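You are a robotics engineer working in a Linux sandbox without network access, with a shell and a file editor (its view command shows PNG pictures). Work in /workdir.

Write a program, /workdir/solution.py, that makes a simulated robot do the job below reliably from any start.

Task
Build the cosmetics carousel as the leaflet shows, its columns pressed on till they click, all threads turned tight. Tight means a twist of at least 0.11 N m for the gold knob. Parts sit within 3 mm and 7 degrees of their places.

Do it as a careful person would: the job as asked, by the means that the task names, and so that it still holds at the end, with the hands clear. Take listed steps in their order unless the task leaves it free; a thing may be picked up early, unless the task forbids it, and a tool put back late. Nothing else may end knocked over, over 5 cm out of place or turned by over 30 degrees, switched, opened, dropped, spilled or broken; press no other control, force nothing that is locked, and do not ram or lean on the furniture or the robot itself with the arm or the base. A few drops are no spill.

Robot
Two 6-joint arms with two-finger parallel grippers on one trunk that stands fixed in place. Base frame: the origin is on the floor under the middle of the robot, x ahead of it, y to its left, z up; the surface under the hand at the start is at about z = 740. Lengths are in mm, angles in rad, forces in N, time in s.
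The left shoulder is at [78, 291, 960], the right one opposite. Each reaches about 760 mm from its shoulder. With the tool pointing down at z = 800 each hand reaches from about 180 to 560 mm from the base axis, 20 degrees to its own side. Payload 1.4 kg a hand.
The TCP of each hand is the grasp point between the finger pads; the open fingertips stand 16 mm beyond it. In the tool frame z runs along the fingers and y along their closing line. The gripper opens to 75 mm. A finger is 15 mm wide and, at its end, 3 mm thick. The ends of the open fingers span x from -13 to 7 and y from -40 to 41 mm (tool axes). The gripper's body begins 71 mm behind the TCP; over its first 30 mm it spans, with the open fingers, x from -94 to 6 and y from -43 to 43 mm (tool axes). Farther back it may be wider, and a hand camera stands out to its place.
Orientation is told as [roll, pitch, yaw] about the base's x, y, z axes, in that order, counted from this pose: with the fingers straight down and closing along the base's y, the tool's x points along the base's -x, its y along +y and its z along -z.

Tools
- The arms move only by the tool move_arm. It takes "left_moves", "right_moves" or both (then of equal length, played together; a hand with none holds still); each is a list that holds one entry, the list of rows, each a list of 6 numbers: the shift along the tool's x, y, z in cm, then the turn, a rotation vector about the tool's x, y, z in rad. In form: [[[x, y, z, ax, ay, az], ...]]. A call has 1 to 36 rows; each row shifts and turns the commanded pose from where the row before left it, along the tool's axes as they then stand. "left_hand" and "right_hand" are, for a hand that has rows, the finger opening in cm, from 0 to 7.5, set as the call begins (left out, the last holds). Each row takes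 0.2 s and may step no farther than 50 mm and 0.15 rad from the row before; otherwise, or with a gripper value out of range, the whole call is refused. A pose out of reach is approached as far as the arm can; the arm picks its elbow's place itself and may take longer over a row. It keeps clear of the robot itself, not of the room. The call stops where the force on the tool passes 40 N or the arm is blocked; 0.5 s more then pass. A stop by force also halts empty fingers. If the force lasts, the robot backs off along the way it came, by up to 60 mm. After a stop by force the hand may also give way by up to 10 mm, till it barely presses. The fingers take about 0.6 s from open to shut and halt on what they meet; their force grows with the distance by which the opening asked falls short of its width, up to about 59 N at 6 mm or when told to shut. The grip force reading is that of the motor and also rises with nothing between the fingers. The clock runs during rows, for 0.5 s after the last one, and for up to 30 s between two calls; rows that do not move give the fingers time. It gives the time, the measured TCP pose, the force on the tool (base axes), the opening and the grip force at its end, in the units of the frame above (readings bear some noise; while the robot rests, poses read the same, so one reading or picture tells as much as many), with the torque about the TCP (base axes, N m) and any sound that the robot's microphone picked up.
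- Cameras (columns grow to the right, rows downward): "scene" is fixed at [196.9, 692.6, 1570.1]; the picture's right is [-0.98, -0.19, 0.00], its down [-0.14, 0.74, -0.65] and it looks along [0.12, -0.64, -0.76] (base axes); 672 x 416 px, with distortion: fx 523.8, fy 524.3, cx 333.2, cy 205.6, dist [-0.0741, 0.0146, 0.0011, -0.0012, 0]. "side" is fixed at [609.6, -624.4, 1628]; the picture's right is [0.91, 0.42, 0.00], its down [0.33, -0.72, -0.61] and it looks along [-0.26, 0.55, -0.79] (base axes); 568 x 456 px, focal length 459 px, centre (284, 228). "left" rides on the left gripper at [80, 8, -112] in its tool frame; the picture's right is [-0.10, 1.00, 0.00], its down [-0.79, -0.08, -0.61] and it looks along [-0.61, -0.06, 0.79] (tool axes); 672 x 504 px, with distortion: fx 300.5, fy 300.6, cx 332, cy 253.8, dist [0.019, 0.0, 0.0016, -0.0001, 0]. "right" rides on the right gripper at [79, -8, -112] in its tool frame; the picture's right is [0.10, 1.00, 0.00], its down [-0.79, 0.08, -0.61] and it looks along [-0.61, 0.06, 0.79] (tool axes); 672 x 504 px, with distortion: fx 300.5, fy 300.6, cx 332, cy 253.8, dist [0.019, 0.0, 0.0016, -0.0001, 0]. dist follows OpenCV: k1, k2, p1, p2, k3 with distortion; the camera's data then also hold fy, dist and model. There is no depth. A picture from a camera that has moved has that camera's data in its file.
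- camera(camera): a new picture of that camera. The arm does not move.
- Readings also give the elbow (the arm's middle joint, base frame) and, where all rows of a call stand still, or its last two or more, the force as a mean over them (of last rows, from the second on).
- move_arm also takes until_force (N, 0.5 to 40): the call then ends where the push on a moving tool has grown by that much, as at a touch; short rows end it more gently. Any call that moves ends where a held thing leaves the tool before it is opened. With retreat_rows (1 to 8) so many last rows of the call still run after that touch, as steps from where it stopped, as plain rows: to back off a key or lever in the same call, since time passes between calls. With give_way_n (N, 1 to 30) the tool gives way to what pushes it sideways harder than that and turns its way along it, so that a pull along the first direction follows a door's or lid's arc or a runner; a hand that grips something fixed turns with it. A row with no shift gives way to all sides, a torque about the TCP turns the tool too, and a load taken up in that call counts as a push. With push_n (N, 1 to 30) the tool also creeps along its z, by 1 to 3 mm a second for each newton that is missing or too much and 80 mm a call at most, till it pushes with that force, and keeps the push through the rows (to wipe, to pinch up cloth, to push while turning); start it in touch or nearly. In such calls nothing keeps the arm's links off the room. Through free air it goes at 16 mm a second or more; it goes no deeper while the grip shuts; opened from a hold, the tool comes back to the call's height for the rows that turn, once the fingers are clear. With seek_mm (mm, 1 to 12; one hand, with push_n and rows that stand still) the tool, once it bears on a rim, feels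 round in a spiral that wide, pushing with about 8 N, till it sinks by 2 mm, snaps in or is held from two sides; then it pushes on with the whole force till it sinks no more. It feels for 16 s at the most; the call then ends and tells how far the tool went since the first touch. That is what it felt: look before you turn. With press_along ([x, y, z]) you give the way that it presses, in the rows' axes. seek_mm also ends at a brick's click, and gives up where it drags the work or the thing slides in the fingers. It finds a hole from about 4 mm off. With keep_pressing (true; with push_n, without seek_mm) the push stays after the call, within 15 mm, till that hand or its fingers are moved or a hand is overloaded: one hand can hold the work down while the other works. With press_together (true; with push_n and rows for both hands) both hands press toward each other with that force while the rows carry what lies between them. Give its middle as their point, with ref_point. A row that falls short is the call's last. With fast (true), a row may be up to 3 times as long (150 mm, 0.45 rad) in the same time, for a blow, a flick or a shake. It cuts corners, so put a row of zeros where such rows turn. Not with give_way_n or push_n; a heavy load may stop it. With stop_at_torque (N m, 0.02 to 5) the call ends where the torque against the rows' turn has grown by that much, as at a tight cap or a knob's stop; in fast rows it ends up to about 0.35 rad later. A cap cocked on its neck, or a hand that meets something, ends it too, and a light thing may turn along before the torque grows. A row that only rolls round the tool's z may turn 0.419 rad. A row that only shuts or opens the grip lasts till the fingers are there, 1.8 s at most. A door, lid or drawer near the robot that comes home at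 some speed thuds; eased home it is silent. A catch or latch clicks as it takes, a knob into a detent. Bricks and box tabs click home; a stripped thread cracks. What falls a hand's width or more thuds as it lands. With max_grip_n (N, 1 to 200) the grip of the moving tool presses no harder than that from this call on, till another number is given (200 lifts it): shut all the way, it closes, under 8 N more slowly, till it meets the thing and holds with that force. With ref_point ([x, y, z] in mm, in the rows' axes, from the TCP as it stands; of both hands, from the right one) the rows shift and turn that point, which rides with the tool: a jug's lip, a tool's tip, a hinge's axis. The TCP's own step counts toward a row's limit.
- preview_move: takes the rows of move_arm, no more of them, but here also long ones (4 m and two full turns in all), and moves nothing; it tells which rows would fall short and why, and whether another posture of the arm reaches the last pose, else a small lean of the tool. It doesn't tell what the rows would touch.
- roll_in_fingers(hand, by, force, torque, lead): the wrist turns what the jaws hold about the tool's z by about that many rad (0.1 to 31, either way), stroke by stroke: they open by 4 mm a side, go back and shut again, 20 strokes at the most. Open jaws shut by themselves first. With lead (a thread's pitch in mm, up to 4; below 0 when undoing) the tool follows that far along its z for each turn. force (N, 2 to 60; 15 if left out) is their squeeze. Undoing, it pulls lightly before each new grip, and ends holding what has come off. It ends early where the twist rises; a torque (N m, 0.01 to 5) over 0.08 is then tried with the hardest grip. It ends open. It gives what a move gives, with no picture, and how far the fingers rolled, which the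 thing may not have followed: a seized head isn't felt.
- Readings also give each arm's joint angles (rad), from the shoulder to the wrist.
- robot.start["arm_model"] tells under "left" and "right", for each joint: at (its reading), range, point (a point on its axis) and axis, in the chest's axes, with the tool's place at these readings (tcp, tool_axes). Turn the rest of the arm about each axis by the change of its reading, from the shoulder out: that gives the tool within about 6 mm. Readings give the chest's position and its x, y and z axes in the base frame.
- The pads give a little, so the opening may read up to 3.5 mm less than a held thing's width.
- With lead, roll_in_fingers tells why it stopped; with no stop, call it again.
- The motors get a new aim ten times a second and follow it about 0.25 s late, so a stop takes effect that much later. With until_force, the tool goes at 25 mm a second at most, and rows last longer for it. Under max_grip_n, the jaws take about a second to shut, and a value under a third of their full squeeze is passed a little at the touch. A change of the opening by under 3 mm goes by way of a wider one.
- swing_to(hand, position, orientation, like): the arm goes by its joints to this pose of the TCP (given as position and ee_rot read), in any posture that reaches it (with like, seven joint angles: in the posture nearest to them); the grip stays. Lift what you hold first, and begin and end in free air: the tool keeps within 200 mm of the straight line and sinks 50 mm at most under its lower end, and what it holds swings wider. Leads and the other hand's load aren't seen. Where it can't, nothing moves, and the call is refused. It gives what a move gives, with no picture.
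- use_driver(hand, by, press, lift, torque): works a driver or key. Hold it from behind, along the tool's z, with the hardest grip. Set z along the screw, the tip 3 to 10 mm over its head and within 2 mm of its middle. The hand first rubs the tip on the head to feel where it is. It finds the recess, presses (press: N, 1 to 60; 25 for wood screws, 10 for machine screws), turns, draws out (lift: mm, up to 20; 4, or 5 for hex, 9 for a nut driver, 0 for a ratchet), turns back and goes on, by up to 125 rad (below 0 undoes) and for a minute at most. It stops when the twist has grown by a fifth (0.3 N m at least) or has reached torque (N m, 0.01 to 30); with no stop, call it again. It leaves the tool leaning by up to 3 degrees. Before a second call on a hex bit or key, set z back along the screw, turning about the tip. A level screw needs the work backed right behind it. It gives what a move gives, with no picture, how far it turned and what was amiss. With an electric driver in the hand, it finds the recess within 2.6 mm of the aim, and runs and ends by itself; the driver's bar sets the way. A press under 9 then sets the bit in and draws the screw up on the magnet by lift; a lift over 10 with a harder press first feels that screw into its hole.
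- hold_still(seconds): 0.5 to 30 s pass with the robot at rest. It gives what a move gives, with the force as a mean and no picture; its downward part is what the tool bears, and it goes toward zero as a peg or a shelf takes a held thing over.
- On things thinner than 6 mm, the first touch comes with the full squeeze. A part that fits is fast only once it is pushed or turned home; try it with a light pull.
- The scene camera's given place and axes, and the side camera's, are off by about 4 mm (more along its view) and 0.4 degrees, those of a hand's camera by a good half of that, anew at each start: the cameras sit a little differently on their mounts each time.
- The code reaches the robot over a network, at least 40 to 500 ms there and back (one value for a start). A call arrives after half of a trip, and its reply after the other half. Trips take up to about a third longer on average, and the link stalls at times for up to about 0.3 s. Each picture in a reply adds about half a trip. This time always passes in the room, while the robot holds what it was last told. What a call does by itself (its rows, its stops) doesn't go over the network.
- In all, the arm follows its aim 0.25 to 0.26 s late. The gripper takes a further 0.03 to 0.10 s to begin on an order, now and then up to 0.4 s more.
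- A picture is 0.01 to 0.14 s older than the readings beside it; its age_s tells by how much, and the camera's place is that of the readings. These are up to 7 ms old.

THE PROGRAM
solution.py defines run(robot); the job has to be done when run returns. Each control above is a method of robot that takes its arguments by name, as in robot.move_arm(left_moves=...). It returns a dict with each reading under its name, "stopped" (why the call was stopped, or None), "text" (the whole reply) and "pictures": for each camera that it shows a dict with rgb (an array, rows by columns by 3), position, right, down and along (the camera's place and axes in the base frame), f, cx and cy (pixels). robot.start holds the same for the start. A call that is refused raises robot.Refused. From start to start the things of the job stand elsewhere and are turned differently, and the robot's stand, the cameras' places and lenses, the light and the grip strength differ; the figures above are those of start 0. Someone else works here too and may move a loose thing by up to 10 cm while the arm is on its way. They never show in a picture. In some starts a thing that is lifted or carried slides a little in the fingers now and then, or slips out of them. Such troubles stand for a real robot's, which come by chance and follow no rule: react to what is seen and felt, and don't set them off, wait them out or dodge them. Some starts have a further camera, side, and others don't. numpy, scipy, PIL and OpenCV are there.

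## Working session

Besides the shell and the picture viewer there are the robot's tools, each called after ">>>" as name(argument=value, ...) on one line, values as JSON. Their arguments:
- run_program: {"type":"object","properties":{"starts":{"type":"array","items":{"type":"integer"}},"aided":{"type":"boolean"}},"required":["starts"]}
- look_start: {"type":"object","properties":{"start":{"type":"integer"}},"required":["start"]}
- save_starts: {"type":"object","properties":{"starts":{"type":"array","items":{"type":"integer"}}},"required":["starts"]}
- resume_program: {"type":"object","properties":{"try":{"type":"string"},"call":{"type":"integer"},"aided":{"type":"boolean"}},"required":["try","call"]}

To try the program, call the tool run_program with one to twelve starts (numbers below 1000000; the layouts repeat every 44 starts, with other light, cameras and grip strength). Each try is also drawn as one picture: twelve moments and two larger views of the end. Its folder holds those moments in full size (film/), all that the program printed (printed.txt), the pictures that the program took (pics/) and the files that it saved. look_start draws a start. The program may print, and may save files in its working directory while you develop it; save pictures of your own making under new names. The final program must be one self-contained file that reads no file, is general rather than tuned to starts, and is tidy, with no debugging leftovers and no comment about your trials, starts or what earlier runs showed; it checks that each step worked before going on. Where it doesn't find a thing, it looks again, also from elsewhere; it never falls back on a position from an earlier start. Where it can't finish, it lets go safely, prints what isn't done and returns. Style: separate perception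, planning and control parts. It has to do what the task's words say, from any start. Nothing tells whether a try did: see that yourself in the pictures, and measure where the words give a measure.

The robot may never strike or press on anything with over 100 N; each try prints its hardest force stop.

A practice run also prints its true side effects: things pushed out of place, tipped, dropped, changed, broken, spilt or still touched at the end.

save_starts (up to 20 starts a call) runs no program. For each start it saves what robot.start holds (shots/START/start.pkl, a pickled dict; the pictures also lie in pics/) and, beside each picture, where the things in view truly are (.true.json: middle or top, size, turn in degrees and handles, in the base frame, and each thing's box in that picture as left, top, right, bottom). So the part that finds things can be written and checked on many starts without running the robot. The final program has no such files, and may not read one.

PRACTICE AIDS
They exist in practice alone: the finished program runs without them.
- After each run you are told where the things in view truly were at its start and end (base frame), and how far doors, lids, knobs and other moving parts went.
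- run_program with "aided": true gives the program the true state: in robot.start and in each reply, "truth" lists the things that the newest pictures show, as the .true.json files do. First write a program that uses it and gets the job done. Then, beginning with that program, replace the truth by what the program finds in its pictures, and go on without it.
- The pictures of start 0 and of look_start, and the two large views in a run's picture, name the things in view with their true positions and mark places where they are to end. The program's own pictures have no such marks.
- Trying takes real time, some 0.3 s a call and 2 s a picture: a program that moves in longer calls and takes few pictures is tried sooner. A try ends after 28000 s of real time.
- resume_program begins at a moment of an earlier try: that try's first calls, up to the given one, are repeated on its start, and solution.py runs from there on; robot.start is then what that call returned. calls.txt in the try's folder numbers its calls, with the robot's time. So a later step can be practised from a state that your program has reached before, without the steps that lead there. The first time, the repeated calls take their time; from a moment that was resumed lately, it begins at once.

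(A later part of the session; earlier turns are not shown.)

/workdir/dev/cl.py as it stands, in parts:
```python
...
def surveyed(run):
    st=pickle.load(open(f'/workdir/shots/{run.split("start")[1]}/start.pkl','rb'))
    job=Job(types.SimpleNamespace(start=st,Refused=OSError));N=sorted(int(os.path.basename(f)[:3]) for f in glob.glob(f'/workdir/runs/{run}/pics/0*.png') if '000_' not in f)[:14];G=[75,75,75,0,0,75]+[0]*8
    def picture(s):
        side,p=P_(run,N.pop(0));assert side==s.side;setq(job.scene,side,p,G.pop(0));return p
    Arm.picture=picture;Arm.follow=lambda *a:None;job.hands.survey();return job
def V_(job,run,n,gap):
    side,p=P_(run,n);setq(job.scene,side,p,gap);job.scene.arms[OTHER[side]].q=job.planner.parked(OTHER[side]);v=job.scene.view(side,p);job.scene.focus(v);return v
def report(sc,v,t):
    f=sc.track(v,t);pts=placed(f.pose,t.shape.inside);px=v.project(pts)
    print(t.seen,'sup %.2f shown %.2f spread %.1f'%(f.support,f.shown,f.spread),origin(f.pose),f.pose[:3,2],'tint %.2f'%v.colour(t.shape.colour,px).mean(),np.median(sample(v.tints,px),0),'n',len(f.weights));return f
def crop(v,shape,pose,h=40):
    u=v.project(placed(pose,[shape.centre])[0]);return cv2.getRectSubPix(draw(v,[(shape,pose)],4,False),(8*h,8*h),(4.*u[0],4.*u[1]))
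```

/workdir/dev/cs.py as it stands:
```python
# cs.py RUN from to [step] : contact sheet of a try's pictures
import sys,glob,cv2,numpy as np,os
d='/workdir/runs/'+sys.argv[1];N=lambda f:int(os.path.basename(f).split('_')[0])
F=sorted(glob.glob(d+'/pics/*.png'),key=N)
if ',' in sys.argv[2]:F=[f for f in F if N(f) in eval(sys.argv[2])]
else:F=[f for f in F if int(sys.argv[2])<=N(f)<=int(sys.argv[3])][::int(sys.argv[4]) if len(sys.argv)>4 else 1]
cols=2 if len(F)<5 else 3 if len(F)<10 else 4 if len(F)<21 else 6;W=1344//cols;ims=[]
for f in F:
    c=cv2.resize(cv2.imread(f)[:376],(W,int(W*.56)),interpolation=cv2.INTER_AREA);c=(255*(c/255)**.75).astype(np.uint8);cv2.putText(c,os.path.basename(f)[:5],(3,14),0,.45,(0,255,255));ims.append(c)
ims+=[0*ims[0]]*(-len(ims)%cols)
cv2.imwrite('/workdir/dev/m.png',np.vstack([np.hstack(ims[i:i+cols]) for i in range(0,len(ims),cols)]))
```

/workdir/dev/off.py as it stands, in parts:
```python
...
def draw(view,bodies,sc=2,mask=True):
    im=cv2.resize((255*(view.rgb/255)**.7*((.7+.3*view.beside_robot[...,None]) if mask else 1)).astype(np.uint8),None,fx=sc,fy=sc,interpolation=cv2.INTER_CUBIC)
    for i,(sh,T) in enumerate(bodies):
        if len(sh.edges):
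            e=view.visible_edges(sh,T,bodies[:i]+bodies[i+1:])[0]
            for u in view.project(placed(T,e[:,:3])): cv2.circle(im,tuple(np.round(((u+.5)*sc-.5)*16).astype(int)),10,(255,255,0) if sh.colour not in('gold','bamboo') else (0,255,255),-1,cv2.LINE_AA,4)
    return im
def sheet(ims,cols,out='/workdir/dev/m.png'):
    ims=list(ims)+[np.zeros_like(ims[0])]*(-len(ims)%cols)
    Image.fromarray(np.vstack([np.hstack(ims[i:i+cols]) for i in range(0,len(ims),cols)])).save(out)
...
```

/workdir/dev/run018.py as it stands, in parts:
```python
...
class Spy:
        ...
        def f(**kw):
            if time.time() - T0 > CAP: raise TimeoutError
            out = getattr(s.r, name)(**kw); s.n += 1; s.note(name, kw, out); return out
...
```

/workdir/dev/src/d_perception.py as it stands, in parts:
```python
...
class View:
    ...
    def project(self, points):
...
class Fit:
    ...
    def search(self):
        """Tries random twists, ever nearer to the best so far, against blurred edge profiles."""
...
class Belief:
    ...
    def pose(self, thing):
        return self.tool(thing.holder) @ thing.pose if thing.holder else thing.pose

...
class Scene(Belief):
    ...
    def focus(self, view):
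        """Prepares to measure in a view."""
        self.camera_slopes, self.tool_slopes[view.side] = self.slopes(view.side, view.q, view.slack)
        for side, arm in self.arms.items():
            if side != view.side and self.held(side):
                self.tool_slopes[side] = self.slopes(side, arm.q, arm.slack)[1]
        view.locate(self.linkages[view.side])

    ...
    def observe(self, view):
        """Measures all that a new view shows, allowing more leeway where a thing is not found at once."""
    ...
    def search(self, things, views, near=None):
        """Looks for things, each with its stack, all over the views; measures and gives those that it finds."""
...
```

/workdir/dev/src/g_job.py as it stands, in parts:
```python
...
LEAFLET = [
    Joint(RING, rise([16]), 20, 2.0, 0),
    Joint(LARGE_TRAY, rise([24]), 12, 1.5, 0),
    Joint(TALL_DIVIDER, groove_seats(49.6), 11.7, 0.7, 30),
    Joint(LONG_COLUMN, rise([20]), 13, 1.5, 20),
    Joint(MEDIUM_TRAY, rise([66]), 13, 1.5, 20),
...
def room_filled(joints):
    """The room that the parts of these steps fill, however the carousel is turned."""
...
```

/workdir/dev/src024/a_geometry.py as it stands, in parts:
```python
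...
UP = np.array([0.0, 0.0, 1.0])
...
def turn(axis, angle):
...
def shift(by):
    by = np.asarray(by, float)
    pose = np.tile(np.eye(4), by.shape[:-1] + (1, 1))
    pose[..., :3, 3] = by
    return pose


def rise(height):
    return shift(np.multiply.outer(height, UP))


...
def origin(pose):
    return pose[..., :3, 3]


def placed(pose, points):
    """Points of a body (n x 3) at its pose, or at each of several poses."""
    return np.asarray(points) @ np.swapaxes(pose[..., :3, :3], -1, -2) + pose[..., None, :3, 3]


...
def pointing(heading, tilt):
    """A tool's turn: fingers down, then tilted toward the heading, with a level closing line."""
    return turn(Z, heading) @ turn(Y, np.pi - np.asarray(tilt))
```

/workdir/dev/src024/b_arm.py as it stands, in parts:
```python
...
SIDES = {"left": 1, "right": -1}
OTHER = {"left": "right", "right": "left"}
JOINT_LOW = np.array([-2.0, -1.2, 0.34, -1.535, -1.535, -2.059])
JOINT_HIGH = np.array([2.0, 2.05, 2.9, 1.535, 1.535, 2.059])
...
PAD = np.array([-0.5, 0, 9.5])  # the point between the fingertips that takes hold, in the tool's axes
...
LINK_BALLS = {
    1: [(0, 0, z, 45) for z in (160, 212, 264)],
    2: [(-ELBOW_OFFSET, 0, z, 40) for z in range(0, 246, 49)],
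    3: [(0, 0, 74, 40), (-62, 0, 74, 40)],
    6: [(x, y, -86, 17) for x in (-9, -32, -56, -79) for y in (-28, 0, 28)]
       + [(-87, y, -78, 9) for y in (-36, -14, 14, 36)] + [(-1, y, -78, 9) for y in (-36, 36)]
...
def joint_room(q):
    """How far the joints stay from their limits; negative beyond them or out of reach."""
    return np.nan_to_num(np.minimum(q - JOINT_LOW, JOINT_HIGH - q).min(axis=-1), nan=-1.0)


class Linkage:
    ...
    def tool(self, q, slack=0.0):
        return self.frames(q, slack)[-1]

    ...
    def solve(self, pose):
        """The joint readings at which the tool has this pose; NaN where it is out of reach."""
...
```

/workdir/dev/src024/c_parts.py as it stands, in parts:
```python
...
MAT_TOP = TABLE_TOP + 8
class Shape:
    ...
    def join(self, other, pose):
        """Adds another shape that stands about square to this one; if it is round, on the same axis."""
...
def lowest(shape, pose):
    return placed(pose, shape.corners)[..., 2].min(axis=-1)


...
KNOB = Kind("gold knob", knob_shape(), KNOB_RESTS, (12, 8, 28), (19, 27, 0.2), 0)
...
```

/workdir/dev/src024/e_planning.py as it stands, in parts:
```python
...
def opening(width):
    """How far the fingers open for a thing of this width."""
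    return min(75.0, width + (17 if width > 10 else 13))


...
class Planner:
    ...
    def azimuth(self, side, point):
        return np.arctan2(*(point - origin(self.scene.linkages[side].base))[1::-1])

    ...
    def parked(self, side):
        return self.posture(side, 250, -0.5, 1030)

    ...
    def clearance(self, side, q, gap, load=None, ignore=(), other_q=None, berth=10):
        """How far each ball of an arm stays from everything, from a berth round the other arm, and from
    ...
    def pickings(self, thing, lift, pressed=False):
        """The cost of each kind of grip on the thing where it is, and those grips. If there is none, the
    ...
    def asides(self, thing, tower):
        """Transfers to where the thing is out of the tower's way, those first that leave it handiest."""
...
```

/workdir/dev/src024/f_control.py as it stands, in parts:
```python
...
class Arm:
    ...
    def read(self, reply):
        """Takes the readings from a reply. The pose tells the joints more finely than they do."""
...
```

View /workdir/dev/m.png

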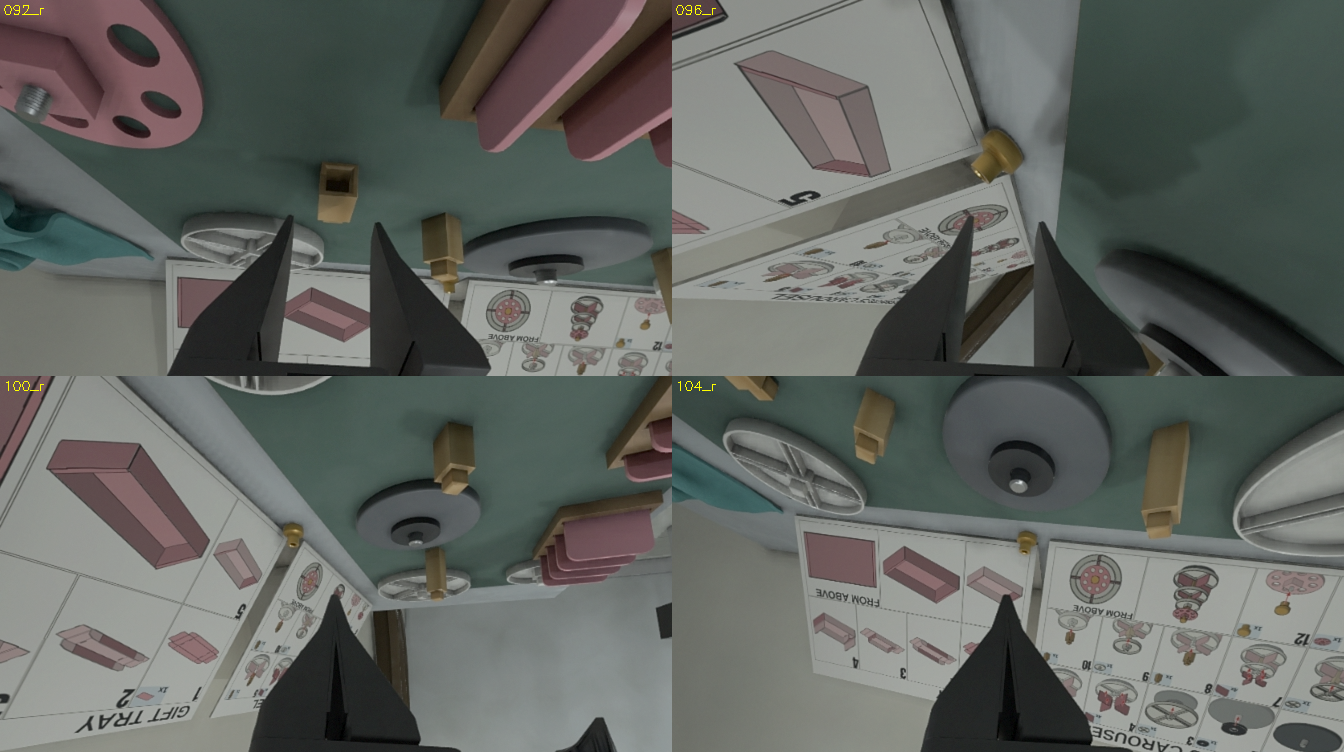

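```bash
cd /workdir && cat dev/off.py | head -40; cat > /tmp/c3.py <<'EOF'
exec(open('/workdir/dev/cl.py').read())
run='024_start30838';job=surveyed(run);sc=job.scene;k=sc.things[19];pl=job.planner;print(origin(k.pose),k.pose[:3,2]);ims=[];p0=k.pose
def plan():
    c,tr=pl.pickings(k,25);print('   pose',origin(k.pose).round(1),k.pose[:3,2].round(2),'head',placed(k.pose,[19*UP])[0].round(1),'low %.1f'%lowest(k.shape,k.pose),'pick',c.min().round(1),np.isfinite(c).sum(),'seen',k.seen,k.misses,flush=True)
plan()
for n,gap in((96,44),(100,0),(104,0)):
    v=V_(job,run,n,gap);ims.append(crop(v,k.shape,k.pose));sc.observe(v);plan();ims.append(crop(v,k.shape,k.pose));f=report(sc,v,k);ims.append(crop(v,k.shape,f.pose))
    print([ (t.kind.name) for t in sc.things if t.seen])
sheet(ims,3)
EOF
python /tmp/c3.py
```

```text
import sys,os,warnings;warnings.simplefilter("ignore");os.environ["OMP_NUM_THREADS"]=os.environ["OPENBLAS_NUM_THREADS"]="1";sys.path.insert(0,'/workdir/dev')
src=''.join(open(f'/workdir/dev/src/{f}').read() for f in sorted(os.listdir('/workdir/dev/src')) if f.endswith('.py'))
open('/tmp/sol_%d.py'%os.getpid(),'w').write(src);exec(compile(src,'/tmp/sol_%d.py'%os.getpid(),'exec'))
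import pickle,glob,time,types
from PIL import Image
np.set_printoptions(precision=2,suppress=True,linewidth=190)
def load(run):
    L=pickle.load(open(f'/workdir/runs/{run}/log.pkl','rb'))
    F=sorted([f for f in glob.glob(f'/workdir/runs/{run}/pics/*.png') if '/000_' not in f],key=lambda f:int(os.path.basename(f).split('_')[0]))
    C=[e for e in L if e['call']=='camera']
    for e,f in zip(C,F[-len(C):]):e['file']=f
    return L
def pic(run,e,side):
    return dict(e['out']['pictures'][side],rgb=np.array(Image.open(e.get('file',f"/workdir/runs/{run}/pics/000_{side}.png")).convert('RGB')))
def draw(view,bodies,sc=2,mask=True):
    im=cv2.resize((255*(view.rgb/255)**.7*((.7+.3*view.beside_robot[...,None]) if mask else 1)).astype(np.uint8),None,fx=sc,fy=sc,interpolation=cv2.INTER_CUBIC)
    for i,(sh,T) in enumerate(bodies):
        if len(sh.edges):
            e=view.visible_edges(sh,T,bodies[:i]+bodies[i+1:])[0]
            for u in view.project(placed(T,e[:,:3])): cv2.circle(im,tuple(np.round(((u+.5)*sc-.5)*16).astype(int)),10,(255,255,0) if sh.colour not in('gold','bamboo') else (0,255,255),-1,cv2.LINE_AA,4)
    return im
def sheet(ims,cols,out='/workdir/dev/m.png'):
    ims=list(ims)+[np.zeros_like(ims[0])]*(-len(ims)%cols)
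    Image.fromarray(np.vstack([np.hstack(ims[i:i+cols]) for i in range(0,len(ims),cols)])).save(out)
TN={'foot':'carousel foot','large tray':'large round tray','medium tray':'medium round tray','small tray':'small round tray','long column':'long bamboo column','short column':'short bamboo column'}
def err(t,truth,pose=None):
    pose=t.pose if pose is None else pose
    c=placed(pose,[t.shape.centre])[0];n=t.kind.name
    if 'rack' in n: C=[np.mean([x['centre'] for x in truth if x['name']==n[8:-1]],0)-[0,0,2]]
    else: C=[np.array(x['centre']) for x in truth if x['name']==TN.get(n,n)]
    return min([c-x for x in C],key=norm) if C else c*np.nan
[712.92 -34.86 767.37] [ 0.64 -0.04 -0.77]
   pose [712.9 -34.9 767.4] [ 0.64 -0.04 -0.77] head [725.  -35.5 752.7] low 741.1 pick 6.5 19 seen True 0
   pose [712.9 -34.9 767.4] [ 0.64 -0.04 -0.77] head [725.  -35.5 752.7] low 741.1 pick 6.5 19 seen False 1
False sup 0.40 shown 1.00 spread 4.6 [707.96 -34.42 770.04] [ 0.65 -0.07 -0.76] tint 0.27 [0.04 0.01 0.99] n 75
[]
   pose [713.  -34.8 767.4] [ 0.64 -0.03 -0.77] head [725.1 -35.5 752.8] low 741.1 pick 6.3 19 seen False 1
False sup 0.18 shown 1.00 spread 0.6 [714.89 -36.47 766.69] [ 0.66  0.   -0.75] tint 0.54 [ 0.15 -0.28  0.01] n 76
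['foot', 'large tray', 'rack of the tall dividers', 'tall divider', 'tall divider', 'tall divider', 'tall divider', 'low divider', 'low divider', 'small tray', 'long column', 'short column']
   pose [712.8 -35.  767.5] [ 0.65 -0.01 -0.76] head [725.1 -35.3 753.1] low 741.3 pick 6.2 21 seen True 0
False sup 0.50 shown 1.00 spread 0.5 [712.66 -35.82 767.88] [ 0.67  0.04 -0.74] tint 0.92 [ 0.26 -0.7   0.06] n 71
['foot', 'large tray', 'medium tray', 'long column', 'short column']
```

View /workdir/dev/m.png

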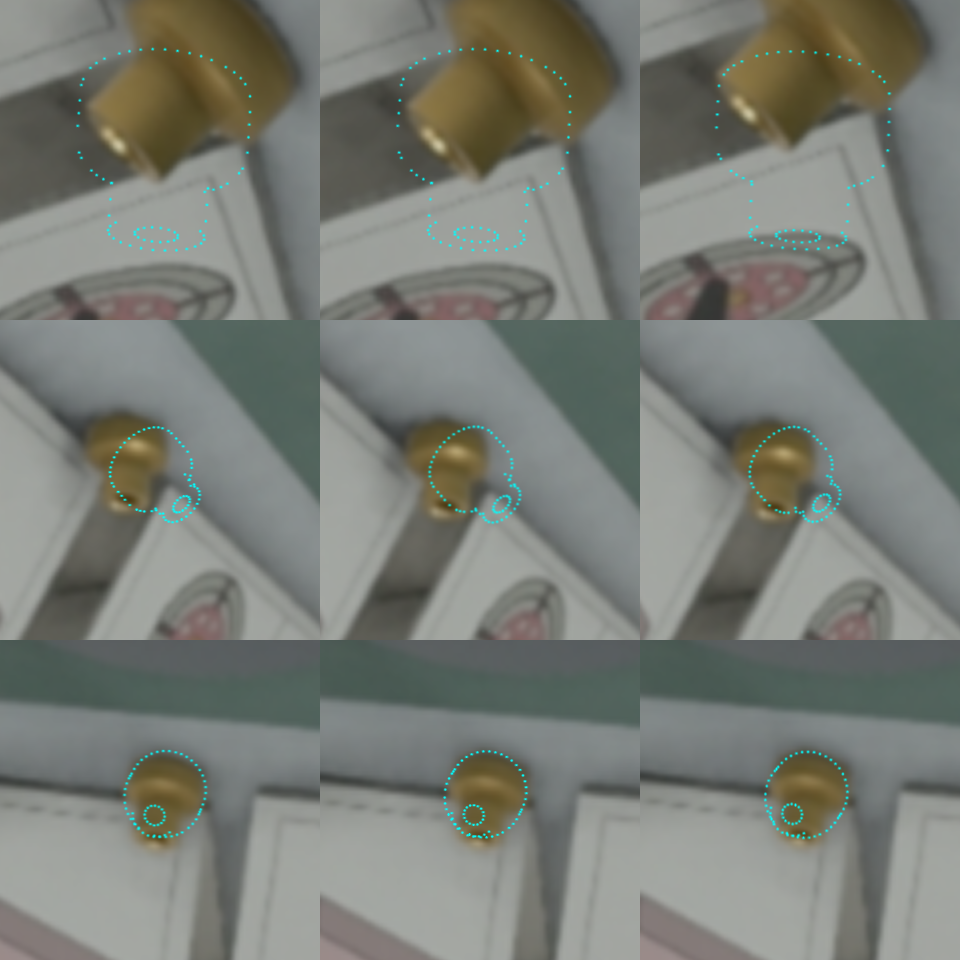

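```bash
cd /workdir && cat > /tmp/c4.py <<'EOF'
exec(open('/workdir/dev/cl.py').read())
run='024_start30838';job=surveyed(run);sc=job.scene;k=sc.things[19];pl=job.planner;print(origin(k.pose),k.pose[:3,2],'foot',origin(job.foot.pose));ims=[];p0=k.pose
def plan():
    c,tr=pl.pickings(k,25);print('   pose',origin(k.pose).round(1),k.pose[:3,2].round(2),'head',placed(k.pose,[19*UP])[0].round(1),'low %.1f'%lowest(k.shape,k.pose),'pick',c.min().round(1),np.isfinite(c).sum(),'seen',k.seen,k.misses,flush=True)
V=[]
for n,gap in((96,44),(100,0),(104,0)):
    v=V_(job,run,n,gap);k.pose=None;sc.observe(v);V.append(v)
print(sc.search([k],V,origin(p0)*[1,1,0]+MAT_TOP*UP)==[k])
if k.pose is None: print('two',sc.search([k],V[1:],origin(p0)*[1,1,0]+MAT_TOP*UP)==[k])
plan();print(len(pl.asides(k,(room_filled(LEAFLET),job.foot.pose))))
for v in V:sc.focus(v);ims.append(crop(v,k.shape,k.pose))
sheet(ims,3,'/workdir/dev/m2.png')
EOF
python /tmp/c4.py; ls runs/024_start30838; cat runs/024_start30838/*.txt | grep -i -A3 "knob" | grep -v Trying | cut -c1-600 | head; sed -n 130,300p runs/024_start30838/calls.txt | awk '{printf "%s:%s:%s ", $1,$2,substr($4,1,1)}'; echo; ls runs/024_start30838/pics | grep png | sort -n | sed -n 30,110p | tr '\n' ' '
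```

```text
[712.92 -34.86 767.37] [ 0.64 -0.04 -0.77] foot [573.93 -18.83 747.97]
True
   pose [ 501.7 -208.1  758.4] [ 0.39 -0.79 -0.47] head [ 509.1 -223.2  749.5] low 736.4 pick 5.8 51 seen False 0
107
calls.txt
film
film.png
pics
printed.txt
solution.py
--
Stopped: the gold knob is not in its place. Not done: 1 x gold knob, tightening the knob.
130:354.2:m 131:354.4:c 132:355.7:s 133:360.7:m 134:361.8:s 135:366.4:m 136:366.6:c 137:367.1:c 138:367.6:c 139:369.1:m 140:370.4:m 141:371.8:m 142:373.1:m 143:374.5:m 144:374.8:c 145:375.2:c 146:378.4:m 147:380.7:m 148:381.0:c 149:381.4:c 150:383.4:m 151:384.8:m 152:385.9:m 153:388.5:m 154:388.7:c 155:389.2:c 156:390.6:s 157:393.8:m 158:394.1:c 159:394.6:c 160:395.9:s 161:400.5:m 162:401.5:s 163:405.6:m 164:405.9:c 165:409.1:m 166:410.3:m 167:412.9:m 168:413.1:c 169:414.6:s 170:422.6:m 171:426.3:m 172:427.5:s 173:431.9:m 174:432.1:c 175:432.6:c 176:433.1:c 177:434.7:m 178:436.0:m 179:437.4:m 180:438.7:m 181:440.2:m 182:440.4:c 183:440.9:c 184:442.5:m 185:443.9:m 186:444.1:c 187:444.6:c 188:446.2:m 189:447.6:m 190:448.9:m 191:450.3:m 192:451.6:m 193:451.9:c 194:452.4:c 195:453.9:m 196:454.2:c 197:454.7:c 198:456.9:m 199:457.8:s 200:460.8:m 201:461.1:c 202:461.6:c 203:463.2:m 204:464.5:m 205:465.9:m 206:467.2:m 207:468.5:m 208:471.5:m 209:473.8:m 210:476.2:m 211:476.4:c 212:476.9:c 213:478.9:m 214:480.3:m 215:481.4:m 216:484.0:m 217:484.3:c 218:484.8:c 219:486.2:s 220:490.6:m 221:491.7:s 222:499.1:m 223:499.4:c 224:502.7:m 225:503.9:m 226:506.4:m 227:506.7:c 228:508.2:s 229:516.0:m 230:517.1:s 231:522.9:m 232:523.1:c 233:523.7:c 234:524.2:c 235:525.9:m 236:527.2:m 237:527.5:c 238:528.0:c 239:531.0:m 240:533.2:m 241:533.4:c 242:534.0:c 243:536.0:m 244:537.3:m 245:538.5:m 246:541.2:m 247:541.5:c 248:542.0:c 249:543.9:s 250:549.6:m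 251:550.7:s 252:556.1:m 253:556.3:c 254:559.5:m 255:560.6:m 256:563.3:m 257:563.6:c 258:565.0:s 259:573.0:m 260:576.0:m 261:577.0:s 262:578.2:s 263:580.1:m 264:581.0:s 265:582.4:m 266:584.7:m 267:585.7:s 268:588.0:s 269:596.0:m 270:600.1:m 271:601.8:m 272:603.2:m 273:604.3:m 274:607.3:m 275:607.5:c 276:609.5:s 277:612.7:m 278:612.9:c 279:614.2:s 280:619.9:m 281:620.2:c 282:621.4:s 283:626.4:m 284:626.6:c 285:628.9:s 286:632.9:m 287:633.2:c 288:636.5:m 289:637.9:m 290:639.2:m 291:640.6:m 292:641.9:m 293:643.1:m 294:644.2:m 295:646.8:m 296:647.0:c 297:648.6:s 298:651.3:m 299:651.5:c 300:653.4:s 
110_left.png 119_left.png 123_left.png 126_left.png 133_left.png 135_left.png 145_left.png 150_right.png 158_right.png 164_left.png 165_left.png 166_right.png 172_left.png 173_right.png 176_left.png 177_right.png 183_left.png 184_right.png 187_left.png 188_right.png 193_right.png 198_right.png 205_left.png 206_left.png 207_right.png 213_left.png 214_right.png 217_left.png 218_right.png 224_left.png 225_right.png 227_left.png 228_right.png 233_left.png 234_right.png 243_left.png 244_right.png 250_left.png 251_right.png 256_right.png 261_right.png 266_left.png 267_left.png 268_right.png 271_left.png 272_right.png 276_left.png 277_right.png 282_left.png 283_right.png 288_right.png 293_right.png 312_right.png 315_right.png 318_right.png 321_right.png 325_right.png 334_right.png 337_right.png 340_right.png 346_right.png 352_left.png 353_left.png 354_right.png 372_right.png 375_right.png 380_right.png 386_left.png 387_left.png 388_right.png 393_left.png 394_right.png 400_left.png 401_right.png 404_left.png 405_right.png 410_left.png 411_right.png 415_left.png 416_right.png 420_left.png 
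```

View /workdir/dev/m2.png

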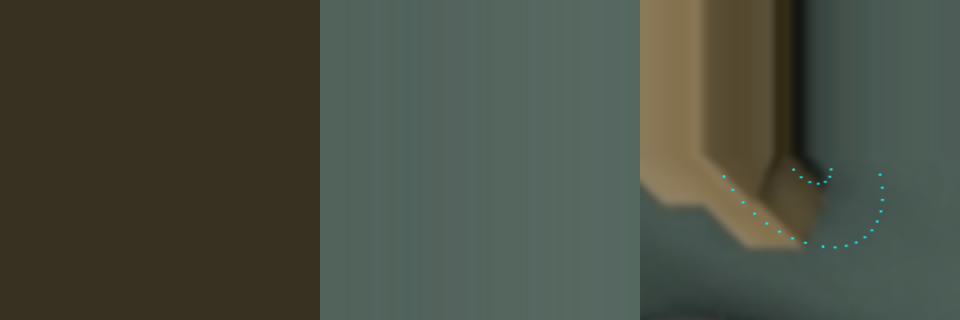

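```bash
cd /workdir && cat > /tmp/c4.py <<'EOF'
exec(open('/workdir/dev/cl.py').read())
run='024_start30838';job=surveyed(run);sc=job.scene;k=sc.things[19];pl=job.planner;print(origin(k.pose),k.pose[:3,2],'foot',origin(job.foot.pose));ims=[];p0=k.pose
def plan():
    c,tr=pl.pickings(k,25);print('   pose',origin(k.pose).round(1),k.pose[:3,2].round(2),'head',placed(k.pose,[19*UP])[0].round(1),'low %.1f'%lowest(k.shape,k.pose),'pick',c.min().round(1),np.isfinite(c).sum(),'seen',k.seen,k.misses,flush=True)
ob=blobs
def blobs(*a):
    for s in ob(*a):
        if s[0]>650:yield s
for sel in ([0,1,2],[1,2],[0,1]):
    V=[]
    for n,gap in((96,44),(100,0),(104,0)):
        v=V_(job,run,n,gap);k.pose=None;sc.observe(v);V.append(v)
    print(sel,sc.search([k],[V[i] for i in sel],origin(p0)*[1,1,0]+MAT_TOP*UP)==[k])
    if k.pose is None:continue
    plan();print(len(pl.asides(k,(room_filled(LEAFLET),job.foot.pose))))
    for v in V:sc.focus(v);ims.append(crop(v,k.shape,k.pose))
sheet(ims,3,'/workdir/dev/m2.png')
EOF
python /tmp/c4.py; python dev/cs.py 024_start30838 "(282,283,288,293,312,315,318,321,325,334,337,340,346,352,353,354,372,375,380,386)"
```

```text
[712.92 -34.86 767.37] [ 0.64 -0.04 -0.77] foot [573.93 -18.83 747.97]
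[0, 1, 2] False
[1, 2] True
   pose [732.9 -36.6 765.6] [ 0.07  0.03 -1.  ] head [734.3 -36.2 746.6] low 740.8 pick 50.5 1 seen True 0
41
[0, 1] False
```

View /workdir/dev/m2.png

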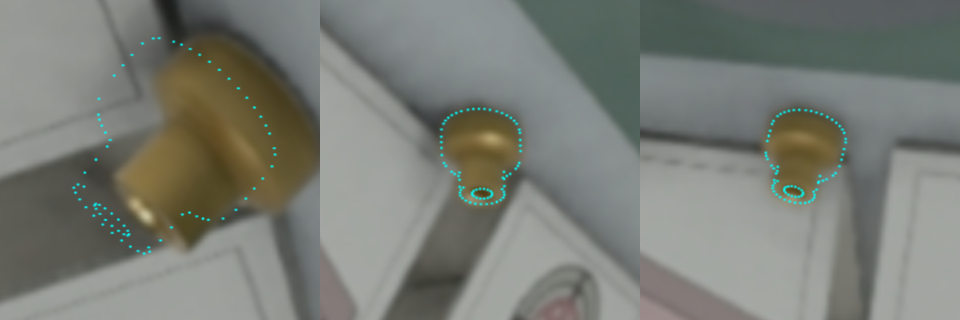

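View /workdir/dev/m.png

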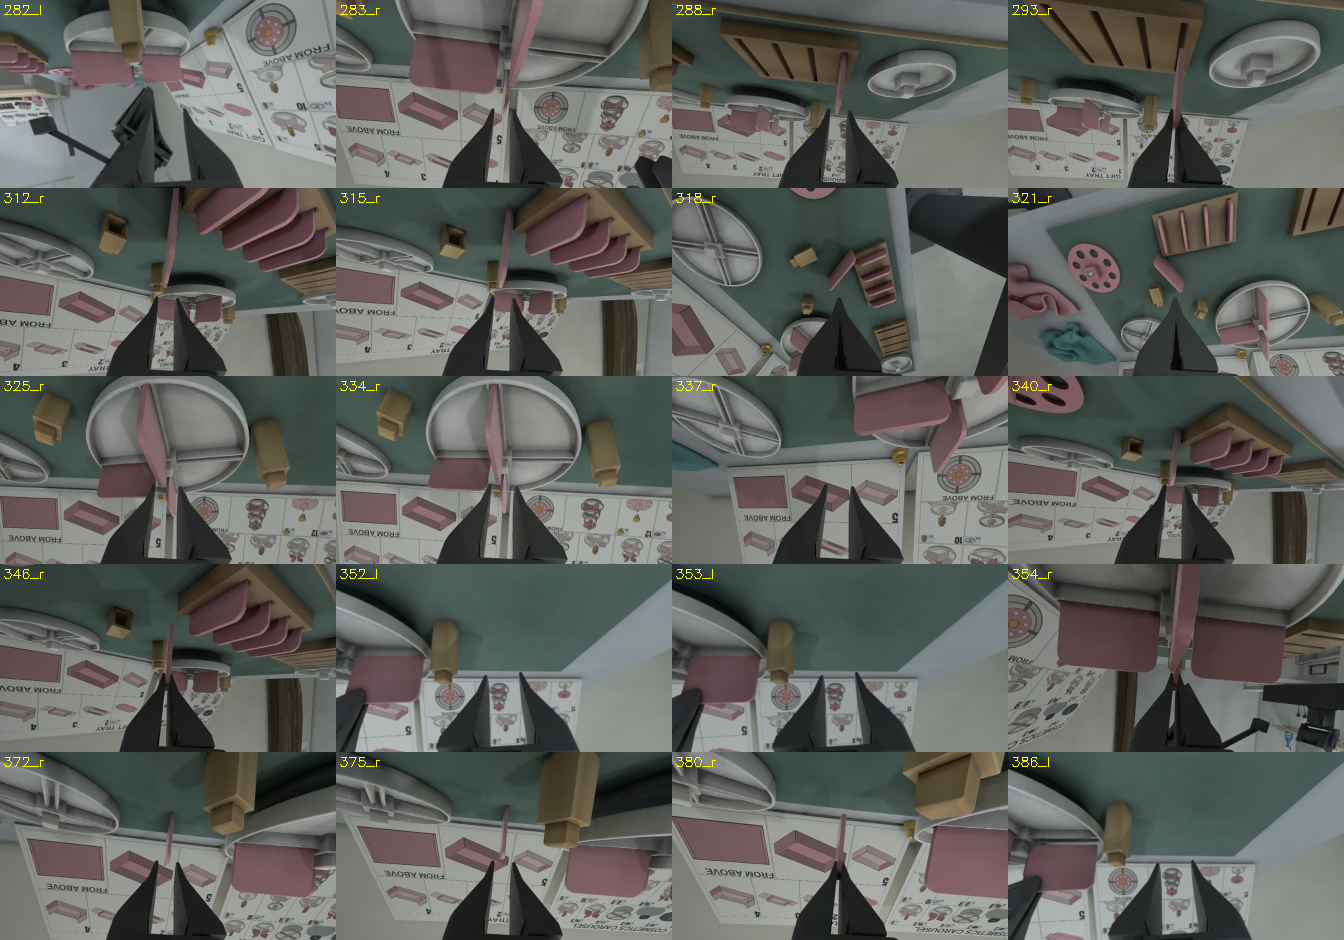

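```bash
cd /workdir && sed -n 1,125p dev/src/b_arm.py; grep -n -A12 "def knob_shape" dev/src/c_parts.py; cat > /tmp/c5.py <<'EOF'
exec(open('/workdir/dev/cl.py').read())
run='024_start30838';job=surveyed(run);sc=job.scene;k=sc.things[19];pl=job.planner
print('mat far edge',placed(sc.mat[1],sc.mat[0].corners)[:,:2].round())
og=grips
for thr in (0.6,0.3,0.0):
    def grips(kind):
        w=og(kind)
        if kind is KNOB:
            f=pointing(0, np.radians(np.arange(-180, 180, 3.75))) @ shift(-PAD);w[-1]=(15,rise(2)@f[f[:,2,2]>thr],2)
        return w
    o=[]
    for x in (715,725,729,733,737,741):
        k.pose=shift([x,-36.6,765.6])@turn(X,np.pi);c,tr=pl.pickings(k,25);t=tr[c.argmin()];T=t.tool(k.pose)
        o.append(f'{x}: {c.min():.0f} n{np.isfinite(c).sum()} w{t.width} tilt{np.degrees(np.arccos(-T[2,2])):.0f}')
    print(thr,' | '.join(o),flush=True)
EOF
python /tmp/c5.py
```

```text
# ======================================================================================
# The arms' model
# ======================================================================================

SIDES = {"left": 1, "right": -1}
OTHER = {"left": "right", "right": "left"}
JOINT_LOW = np.array([-2.0, -1.2, 0.34, -1.535, -1.535, -2.059])
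JOINT_HIGH = np.array([2.0, 2.05, 2.9, 1.535, 1.535, 2.059])
ELBOW_OFFSET = 60.0
PAD = np.array([-0.5, 0, 9.5])  # the point between the fingertips that takes hold, in the tool's axes
MID_PAD = np.array([-2, 0, 5])  # the same for a thing that may roll between the fingers
STIFFNESS = np.array([80.0, 80.0, 80.0, 10.0, 10.0, 10.0])  # N m per rad

# The ways in which a real arm differs from its readings, and how large these tend to be.
BASE, ZERO, LINK, TOOL, SAG, PLAY, MOUNT, DRIFT = (
    slice(a, b) for a, b in itertools.pairwise([0, 6, 12, 15, 18, 24, 30, 36, 42]))
ERROR_MEAN = np.r_[0, 0, 0, 0, -0.014, 0, np.zeros(12), np.array([0, 0.8, 0.7, 6, 5.5, 0]) / 1e3,
                   np.array([1.2, 0.8, 0.8, 1.3, 1.2, 0.8]) / 1e3, np.zeros(12)]
ERROR_SPREAD = np.r_[11, 4, 4, 0.004, 0.007, 0, np.array([10, 10, 14, 40, 25, 50]) / 1e3,
                     1.2, 1.2, 1.2, 2, 2, 3, np.array([0, 0.4, 0.4, 2, 3, 0]) / 1e3,
                     np.full(6, 0.8e-3), 2, 2, 3, np.full(3, 0.005),
                     np.array([1, 0.8, 0.8, 1.5, 1.5, 1.5]) / 1e3]

# Balls that enclose the robot: (x, z, radius) along a finger, and (x, y, z, radius) on each link.
FINGER_BALLS = np.array([(4.5, 13.8, 3), (-5.5, 13.8, 3), (4, 7, 3), (-11, 7, 3), (3.5, -2, 3.5), (-7, -2, 3.5),
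                         (-17, -2, 3.5), (2, -16, 4.5), (-13, -16, 4.5), (-27, -16, 4.5), (-2, -38, 8),
                         (-21, -38, 8), (-39, -38, 8), (-54, -42, 8), (-5, -60, 12), (-30, -60, 12),
                         (-54, -60, 12), (-74, -62, 12)])
LINK_BALLS = {
    1: [(0, 0, z, 45) for z in (160, 212, 264)],
    2: [(-ELBOW_OFFSET, 0, z, 40) for z in range(0, 246, 49)],
    3: [(0, 0, 74, 40), (-62, 0, 74, 40)],
    6: [(x, y, -86, 17) for x in (-9, -32, -56, -79) for y in (-28, 0, 28)]
       + [(-87, y, -78, 9) for y in (-36, -14, 14, 36)] + [(-1, y, -78, 9) for y in (-36, 36)]
       + [(-44, 0, -122, 36), (50, 0, -120, 12), (85, 8, -119, 21), (85, -8, -119, 21)],
}
PALM = np.transpose(grid([-94, -44, 6], [-33, 33], [-45]))  # the robot keeps these points off its own body


def gravity_load(q):
    """The torque that the arm's own weight puts on each joint, in N m."""
    fore = q[..., 1] + q[..., 2]
    pitch = fore + q[..., 3]
    load = np.zeros(np.shape(q))
    load[..., 4] = 0.65 * np.cos(pitch) * np.sin(q[..., 4])
    load[..., 3] = (1.06 + 0.65 * np.cos(q[..., 4])) * np.sin(pitch)
    load[..., 2] = load[..., 3] + 5.04 * np.sin(fore) - 1.23 * np.cos(fore)
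    load[..., 1] = load[..., 2] + 8.54 * np.sin(q[..., 1])
    return load


def joint_room(q):
    """How far the joints stay from their limits; negative beyond them or out of reach."""
    return np.nan_to_num(np.minimum(q - JOINT_LOW, JOINT_HIGH - q).min(axis=-1), nan=-1.0)


class Linkage:
    """Where an arm's links are for given joint readings. Without errors: as the robot reads it."""

    def __init__(self, side, mount=np.eye(4), errors=np.zeros(len(ERROR_MEAN))):
        self.side, self.mount, self.errors = side, mount, errors
        self.base = twisted(shift([60, 300 * SIDES[side], 960]), errors[BASE])
        self.upper, self.fore, self.wrist = np.array([264, 245, 74.3]) + errors[LINK]
        self.hand = np.array([44, 0, 166]) + errors[TOOL]

    def corrected(self, change):
        return Linkage(self.side, self.mount, self.errors + change)

    def bend(self, q):
        return self.errors[ZERO] + self.errors[DRIFT] + self.errors[SAG] * gravity_load(q)

    def frames(self, q, slack=0.0):
        """The poses of the six links and the tool. slack tells which way each gear last drove."""
        q = np.moveaxis(q + self.bend(q) - self.errors[PLAY] * slack, -1, 0)
        steps = [self.base @ turn(Z, q[0]), shift([20, 0, 0]) @ turn(Y, q[1]),
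                 rise(self.upper) @ turn(Y, q[2]),
                 shift([-ELBOW_OFFSET, 0, self.fore]) @ turn(Y, q[3]),
                 rise(self.wrist) @ turn(X, q[4]), turn(Z, q[5]), shift(self.hand)]
        return list(itertools.accumulate(steps, np.matmul))

    def tool(self, q, slack=0.0):
        return self.frames(q, slack)[-1]

    def camera(self, q, slack=0.0):
        return self.tool(q, slack) @ twisted(self.mount, self.errors[MOUNT])

    def jacobian(self, q, point):
        """The twist of the tool about a point for a turn of each joint."""
        columns = []
        for frame, axis in zip(self.frames(q), (Z, Y, Y, Y, X, Z)):
            columns.append(np.r_[np.cross(frame[:3, axis], point - origin(frame)), frame[:3, axis]])
        return np.transpose(columns)

    def solve(self, pose):
        """The joint readings at which the tool has this pose; NaN where it is out of reach."""
        wrist = inverse(self.base) @ pose @ shift(-self.hand)
        x, y, z = np.moveaxis(origin(wrist), -1, 0)
        azimuth = np.arctan2(y, x)
        m = turn(Z, -azimuth) @ wrist
        pitch = np.arctan2(m[..., 0, 2], m[..., 2, 2]) % (2 * np.pi)
        out, up = np.hypot(x, y) - 20 - self.wrist * np.sin(pitch), z - self.wrist * np.cos(pitch)
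        fore = np.hypot(ELBOW_OFFSET, self.fore)
        cosine = (out ** 2 + up ** 2 - self.upper ** 2 - fore ** 2) / (2 * self.upper * fore)
        fold = np.arccos(np.where(np.abs(cosine) <= 1, cosine, np.nan))
        shoulder = np.arctan2(out, up) - np.arctan2(fore * np.sin(fold), self.upper + fore * cosine)
        elbow = fold + np.arctan2(ELBOW_OFFSET, self.fore)
        q = np.stack([azimuth, shoulder, elbow, pitch - shoulder - elbow,
                      -np.arcsin(np.clip(m[..., 1, 2], -1, 1)),
                      np.arctan2(m[..., 1, 0], m[..., 1, 1])], axis=-1)
        return q - self.bend(q - self.bend(q))


def robot_balls(linkage, q, gap, load=None):
    """The centres and radii of balls round an arm and what it holds."""
    x, z, radius = FINGER_BALLS.T
    hand = [np.c_[x, side * (gap / 2 + radius), z, radius] for side in (1, -1)]
    if load:
        points = placed(load.pose, np.r_[load.shape.corners, load.shape.inside][::2])
        hand.append(np.c_[points, np.full(len(points), 0.15 * load.shape.size)])
    balls = [(link, np.array(b, float)) for link, b in [*LINK_BALLS.items(), (6, np.vstack(hand))]]
    frames = linkage.frames(q)
    return (np.concatenate([placed(frames[link], b[:, :3]) for link, b in balls], axis=-2),
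            np.concatenate([b[:, 3] for _, b in balls]))


167:def knob_shape():
168-    head = [(10.3 + 3.1 * np.cos(a), 14.4 + 3.7 * np.sin(a)) for a in np.linspace(-QUARTER, 0, 4)]
169-    head += [(10.3 + 3.1 * np.cos(a), 22.8 + 2.1 * np.sin(a)) for a in np.linspace(0, QUARTER, 4)]
170-    shape = Shape("gold").turned([(7.5, 10.7), *head, (0, 24.9)], 40)
171-    shape.turned([(3.5, 0), (7.5, 0), (7.5, 10.7)], 24, weight=0.8)
172-    shape.line([3.4, -1, 0], [3.4, 1, 0], -UP, [-1, 0, 0], 1, 0.3, bright=True, copies=16)
173-    return shape.tube(0, 7.5, 0, 10.7).tube(0, 12.2, 12.2, 24).done()
174-
175-
176-def divider_shape(half_length, height):
177-    flat, side_height = half_length - 10, height - 10
178-    shape = Shape("pink").box(half_length, 2, 0, height - 7).box(half_length - 7, 2, side_height, height)
179-    shape.line([-flat, 2, height], [flat, 2, height], UP, [0, 1, 0], 14, 1.5, copies=2)
mat far edge [[ 329. -391.]
 [ 329. -391.]
 [ 329.  328.]
 [ 329.  328.]
 [ 685. -391.]
 [ 685. -391.]
 [ 685.  328.]
 [ 685.  328.]]
0.6 715: 21 n2 w15 tilt53 | 725: 43 n1 w15 tilt53 | 729: inf n0 w27 tilt0 | 733: inf n0 w27 tilt0 | 737: inf n0 w27 tilt0 | 741: inf n0 w27 tilt0
0.3 715: 14 n1 w15 tilt56 | 725: 32 n3 w15 tilt56 | 729: 40 n2 w15 tilt56 | 733: inf n0 w27 tilt0 | 737: inf n0 w27 tilt0 | 741: inf n0 w27 tilt0
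0.0 715: 14 n1 w15 tilt56 | 725: 32 n3 w15 tilt56 | 729: 40 n2 w15 tilt56 | 733: inf n0 w27 tilt0 | 737: inf n0 w27 tilt0 | 741: inf n0 w27 tilt0
```

```bash
cd /workdir && cat > /tmp/c6.py <<'EOF'
exec(open('/workdir/dev/cl.py').read())
run='024_start30838';job=surveyed(run);sc=job.scene;k=sc.things[19];pl=job.planner
k.pose=shift([733,-36.6,765.6])@turn(X,np.pi)
for side in SIDES:
  az=pl.azimuth(side,origin(k.pose))
  for z,w in((763.6,15),(746.6+3.5,27)):
    for short in (0,3.5):
      o=[]
      for tilt in range(45,91,5):
        T=shift([733,-36.6,z])@pointing(az+np.array([-.4,-.2,0]) *-SIDES[side],np.radians(tilt))@shift(-PAD)@rise(-short);q=sc.linkages[side].solve(T);jr=joint_room(q)
        ok=jr>0.0
        if ok.any():
            c=pl.clearance(side,q[ok],opening(w),None,[k],pl.parked(OTHER[side]));i=c.min(axis=1).argmax();o.append(f'{tilt}: jr{jr[ok][i]:.2f} j{np.minimum(q[ok][i]-JOINT_LOW,JOINT_HIGH-q[ok][i]).argmin()} c{c[i].min():.1f} b{c[i].argmin()}')
      print(side,w,short,' | '.join(o))
print(sum(map(len,LINK_BALLS.values())))
EOF
python /tmp/c6.py; for r in runs/*38 runs/*22 runs/*66; do echo $r $(grep -i -c "knob" $r/printed.txt) $(grep -h "^Stopped\|carousel is built" $r/printed.txt | cut -c1-110); done
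```

```text
left 15 0 80: jr0.11 j2 c-65.8 b32 | 85: jr0.02 j2 c-77.9 b32 | 90: jr0.13 j2 c-89.4 b32
left 15 3.5 75: jr0.06 j2 c-52.3 b31 | 80: jr0.10 j2 c-65.2 b32 | 85: jr0.15 j2 c-77.6 b32 | 90: jr0.11 j2 c-89.4 b32
left 27 0 85: jr0.03 j2 c-91.4 b32
left 27 3.5 80: jr0.12 j2 c-78.7 b32 | 85: jr0.01 j2 c-91.1 b32 | 90: jr0.11 j2 c-95.0 b32
right 15 0 60: jr0.27 j2 c-23.1 b31 | 65: jr0.47 j2 c-27.1 b31 | 70: jr0.59 j2 c-40.3 b31 | 75: jr0.67 j2 c-53.2 b31 | 80: jr0.67 j1 c-65.8 b31 | 85: jr0.60 j3 c-77.9 b31 | 90: jr0.47 j3 c-89.4 b31
right 15 3.5 60: jr0.33 j2 c-22.5 b31 | 65: jr0.51 j2 c-25.6 b31 | 70: jr0.63 j2 c-39.1 b31 | 75: jr0.70 j2 c-52.3 b31 | 80: jr0.68 j1 c-65.2 b31 | 85: jr0.58 j3 c-77.6 b31 | 90: jr0.45 j3 c-89.4 b31
right 27 0 60: jr0.25 j2 c-27.2 b31 | 65: jr0.45 j2 c-40.6 b31 | 70: jr0.57 j2 c-53.8 b31 | 75: jr0.64 j2 c-66.7 b31 | 80: jr0.62 j1 c-79.3 b31 | 85: jr0.58 j1 c-91.4 b31 | 90: jr0.47 j3 c-95.5 b31
right 27 3.5 60: jr0.32 j2 c-25.4 b31 | 65: jr0.49 j2 c-39.1 b31 | 70: jr0.60 j2 c-52.6 b31 | 75: jr0.67 j1 c-65.8 b31 | 80: jr0.64 j1 c-78.7 b31 | 85: jr0.57 j3 c-91.1 b31 | 90: jr0.45 j3 c-98.7 b31
33
runs/016_start4438 0
runs/017_start8838 0
runs/018_start13238 1
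runs/021_start17638 1 The carousel is built: its columns have clicked and the knob is tight.
runs/023_start22038 2 Stopped: the low divider is not in its place. Not done: 1 x low divider, 2 x short column, 1 x small tray, 1 x
runs/024_start30838 14 Stopped: the gold knob is not in its place. Not done: 1 x gold knob, tightening the knob.
runs/016_start4422 0
runs/017_start8822 0
runs/018_start13222 1
runs/021_start17622 10 Stopped: the gold knob is not in its place. Not done: 1 x gold knob, tightening the knob.
runs/022_start26422 1 Stopped: rig done. Not done: 1 x large tray, 4 x tall divider, 1 x long column, 1 x medium tray, 4 x low divid
runs/023_start22022 1 The carousel is built: its columns have clicked and the knob is tight.
runs/022_start26466 1 Stopped: rig done. Not done: 1 x large tray, 4 x tall divider, 1 x long column, 1 x medium tray, 4 x low divid
```

```bash
cd /workdir && cat > /tmp/c7.py <<'EOF'
exec(open('/workdir/dev/cl.py').read())
run='024_start30838';job=surveyed(run);sc=job.scene;k=sc.things[19];ims=[]
for n in sorted({int(os.path.basename(f).split('_')[0]) for f in glob.glob(f'/workdir/runs/{run}/pics/0*.png')}):
    if n==0:continue
    v=V_(job,run,n,0);u=v.project(np.array([730,-36,752.]))
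    if 0<u[0]<672 and 0<u[1]<362 and (np.array([730,-36,752.])-v.eye)@v.pose[:3,2]>0:
        im=cv2.resize(cv2.getRectSubPix(draw(v,[],1,False),(40,40),tuple(map(float,u))),(168,168),interpolation=cv2.INTER_CUBIC);cv2.putText(im,str(n),(3,14),0,.5,(255,0,255));ims.append(im)
sheet(ims,8)
EOF
python /tmp/c7.py; grep -h -i -A12 '"gold' shots/30838/pics/*.true.json | tr -d ' \n' | cut -c1-400
```

```text
(no output)
```

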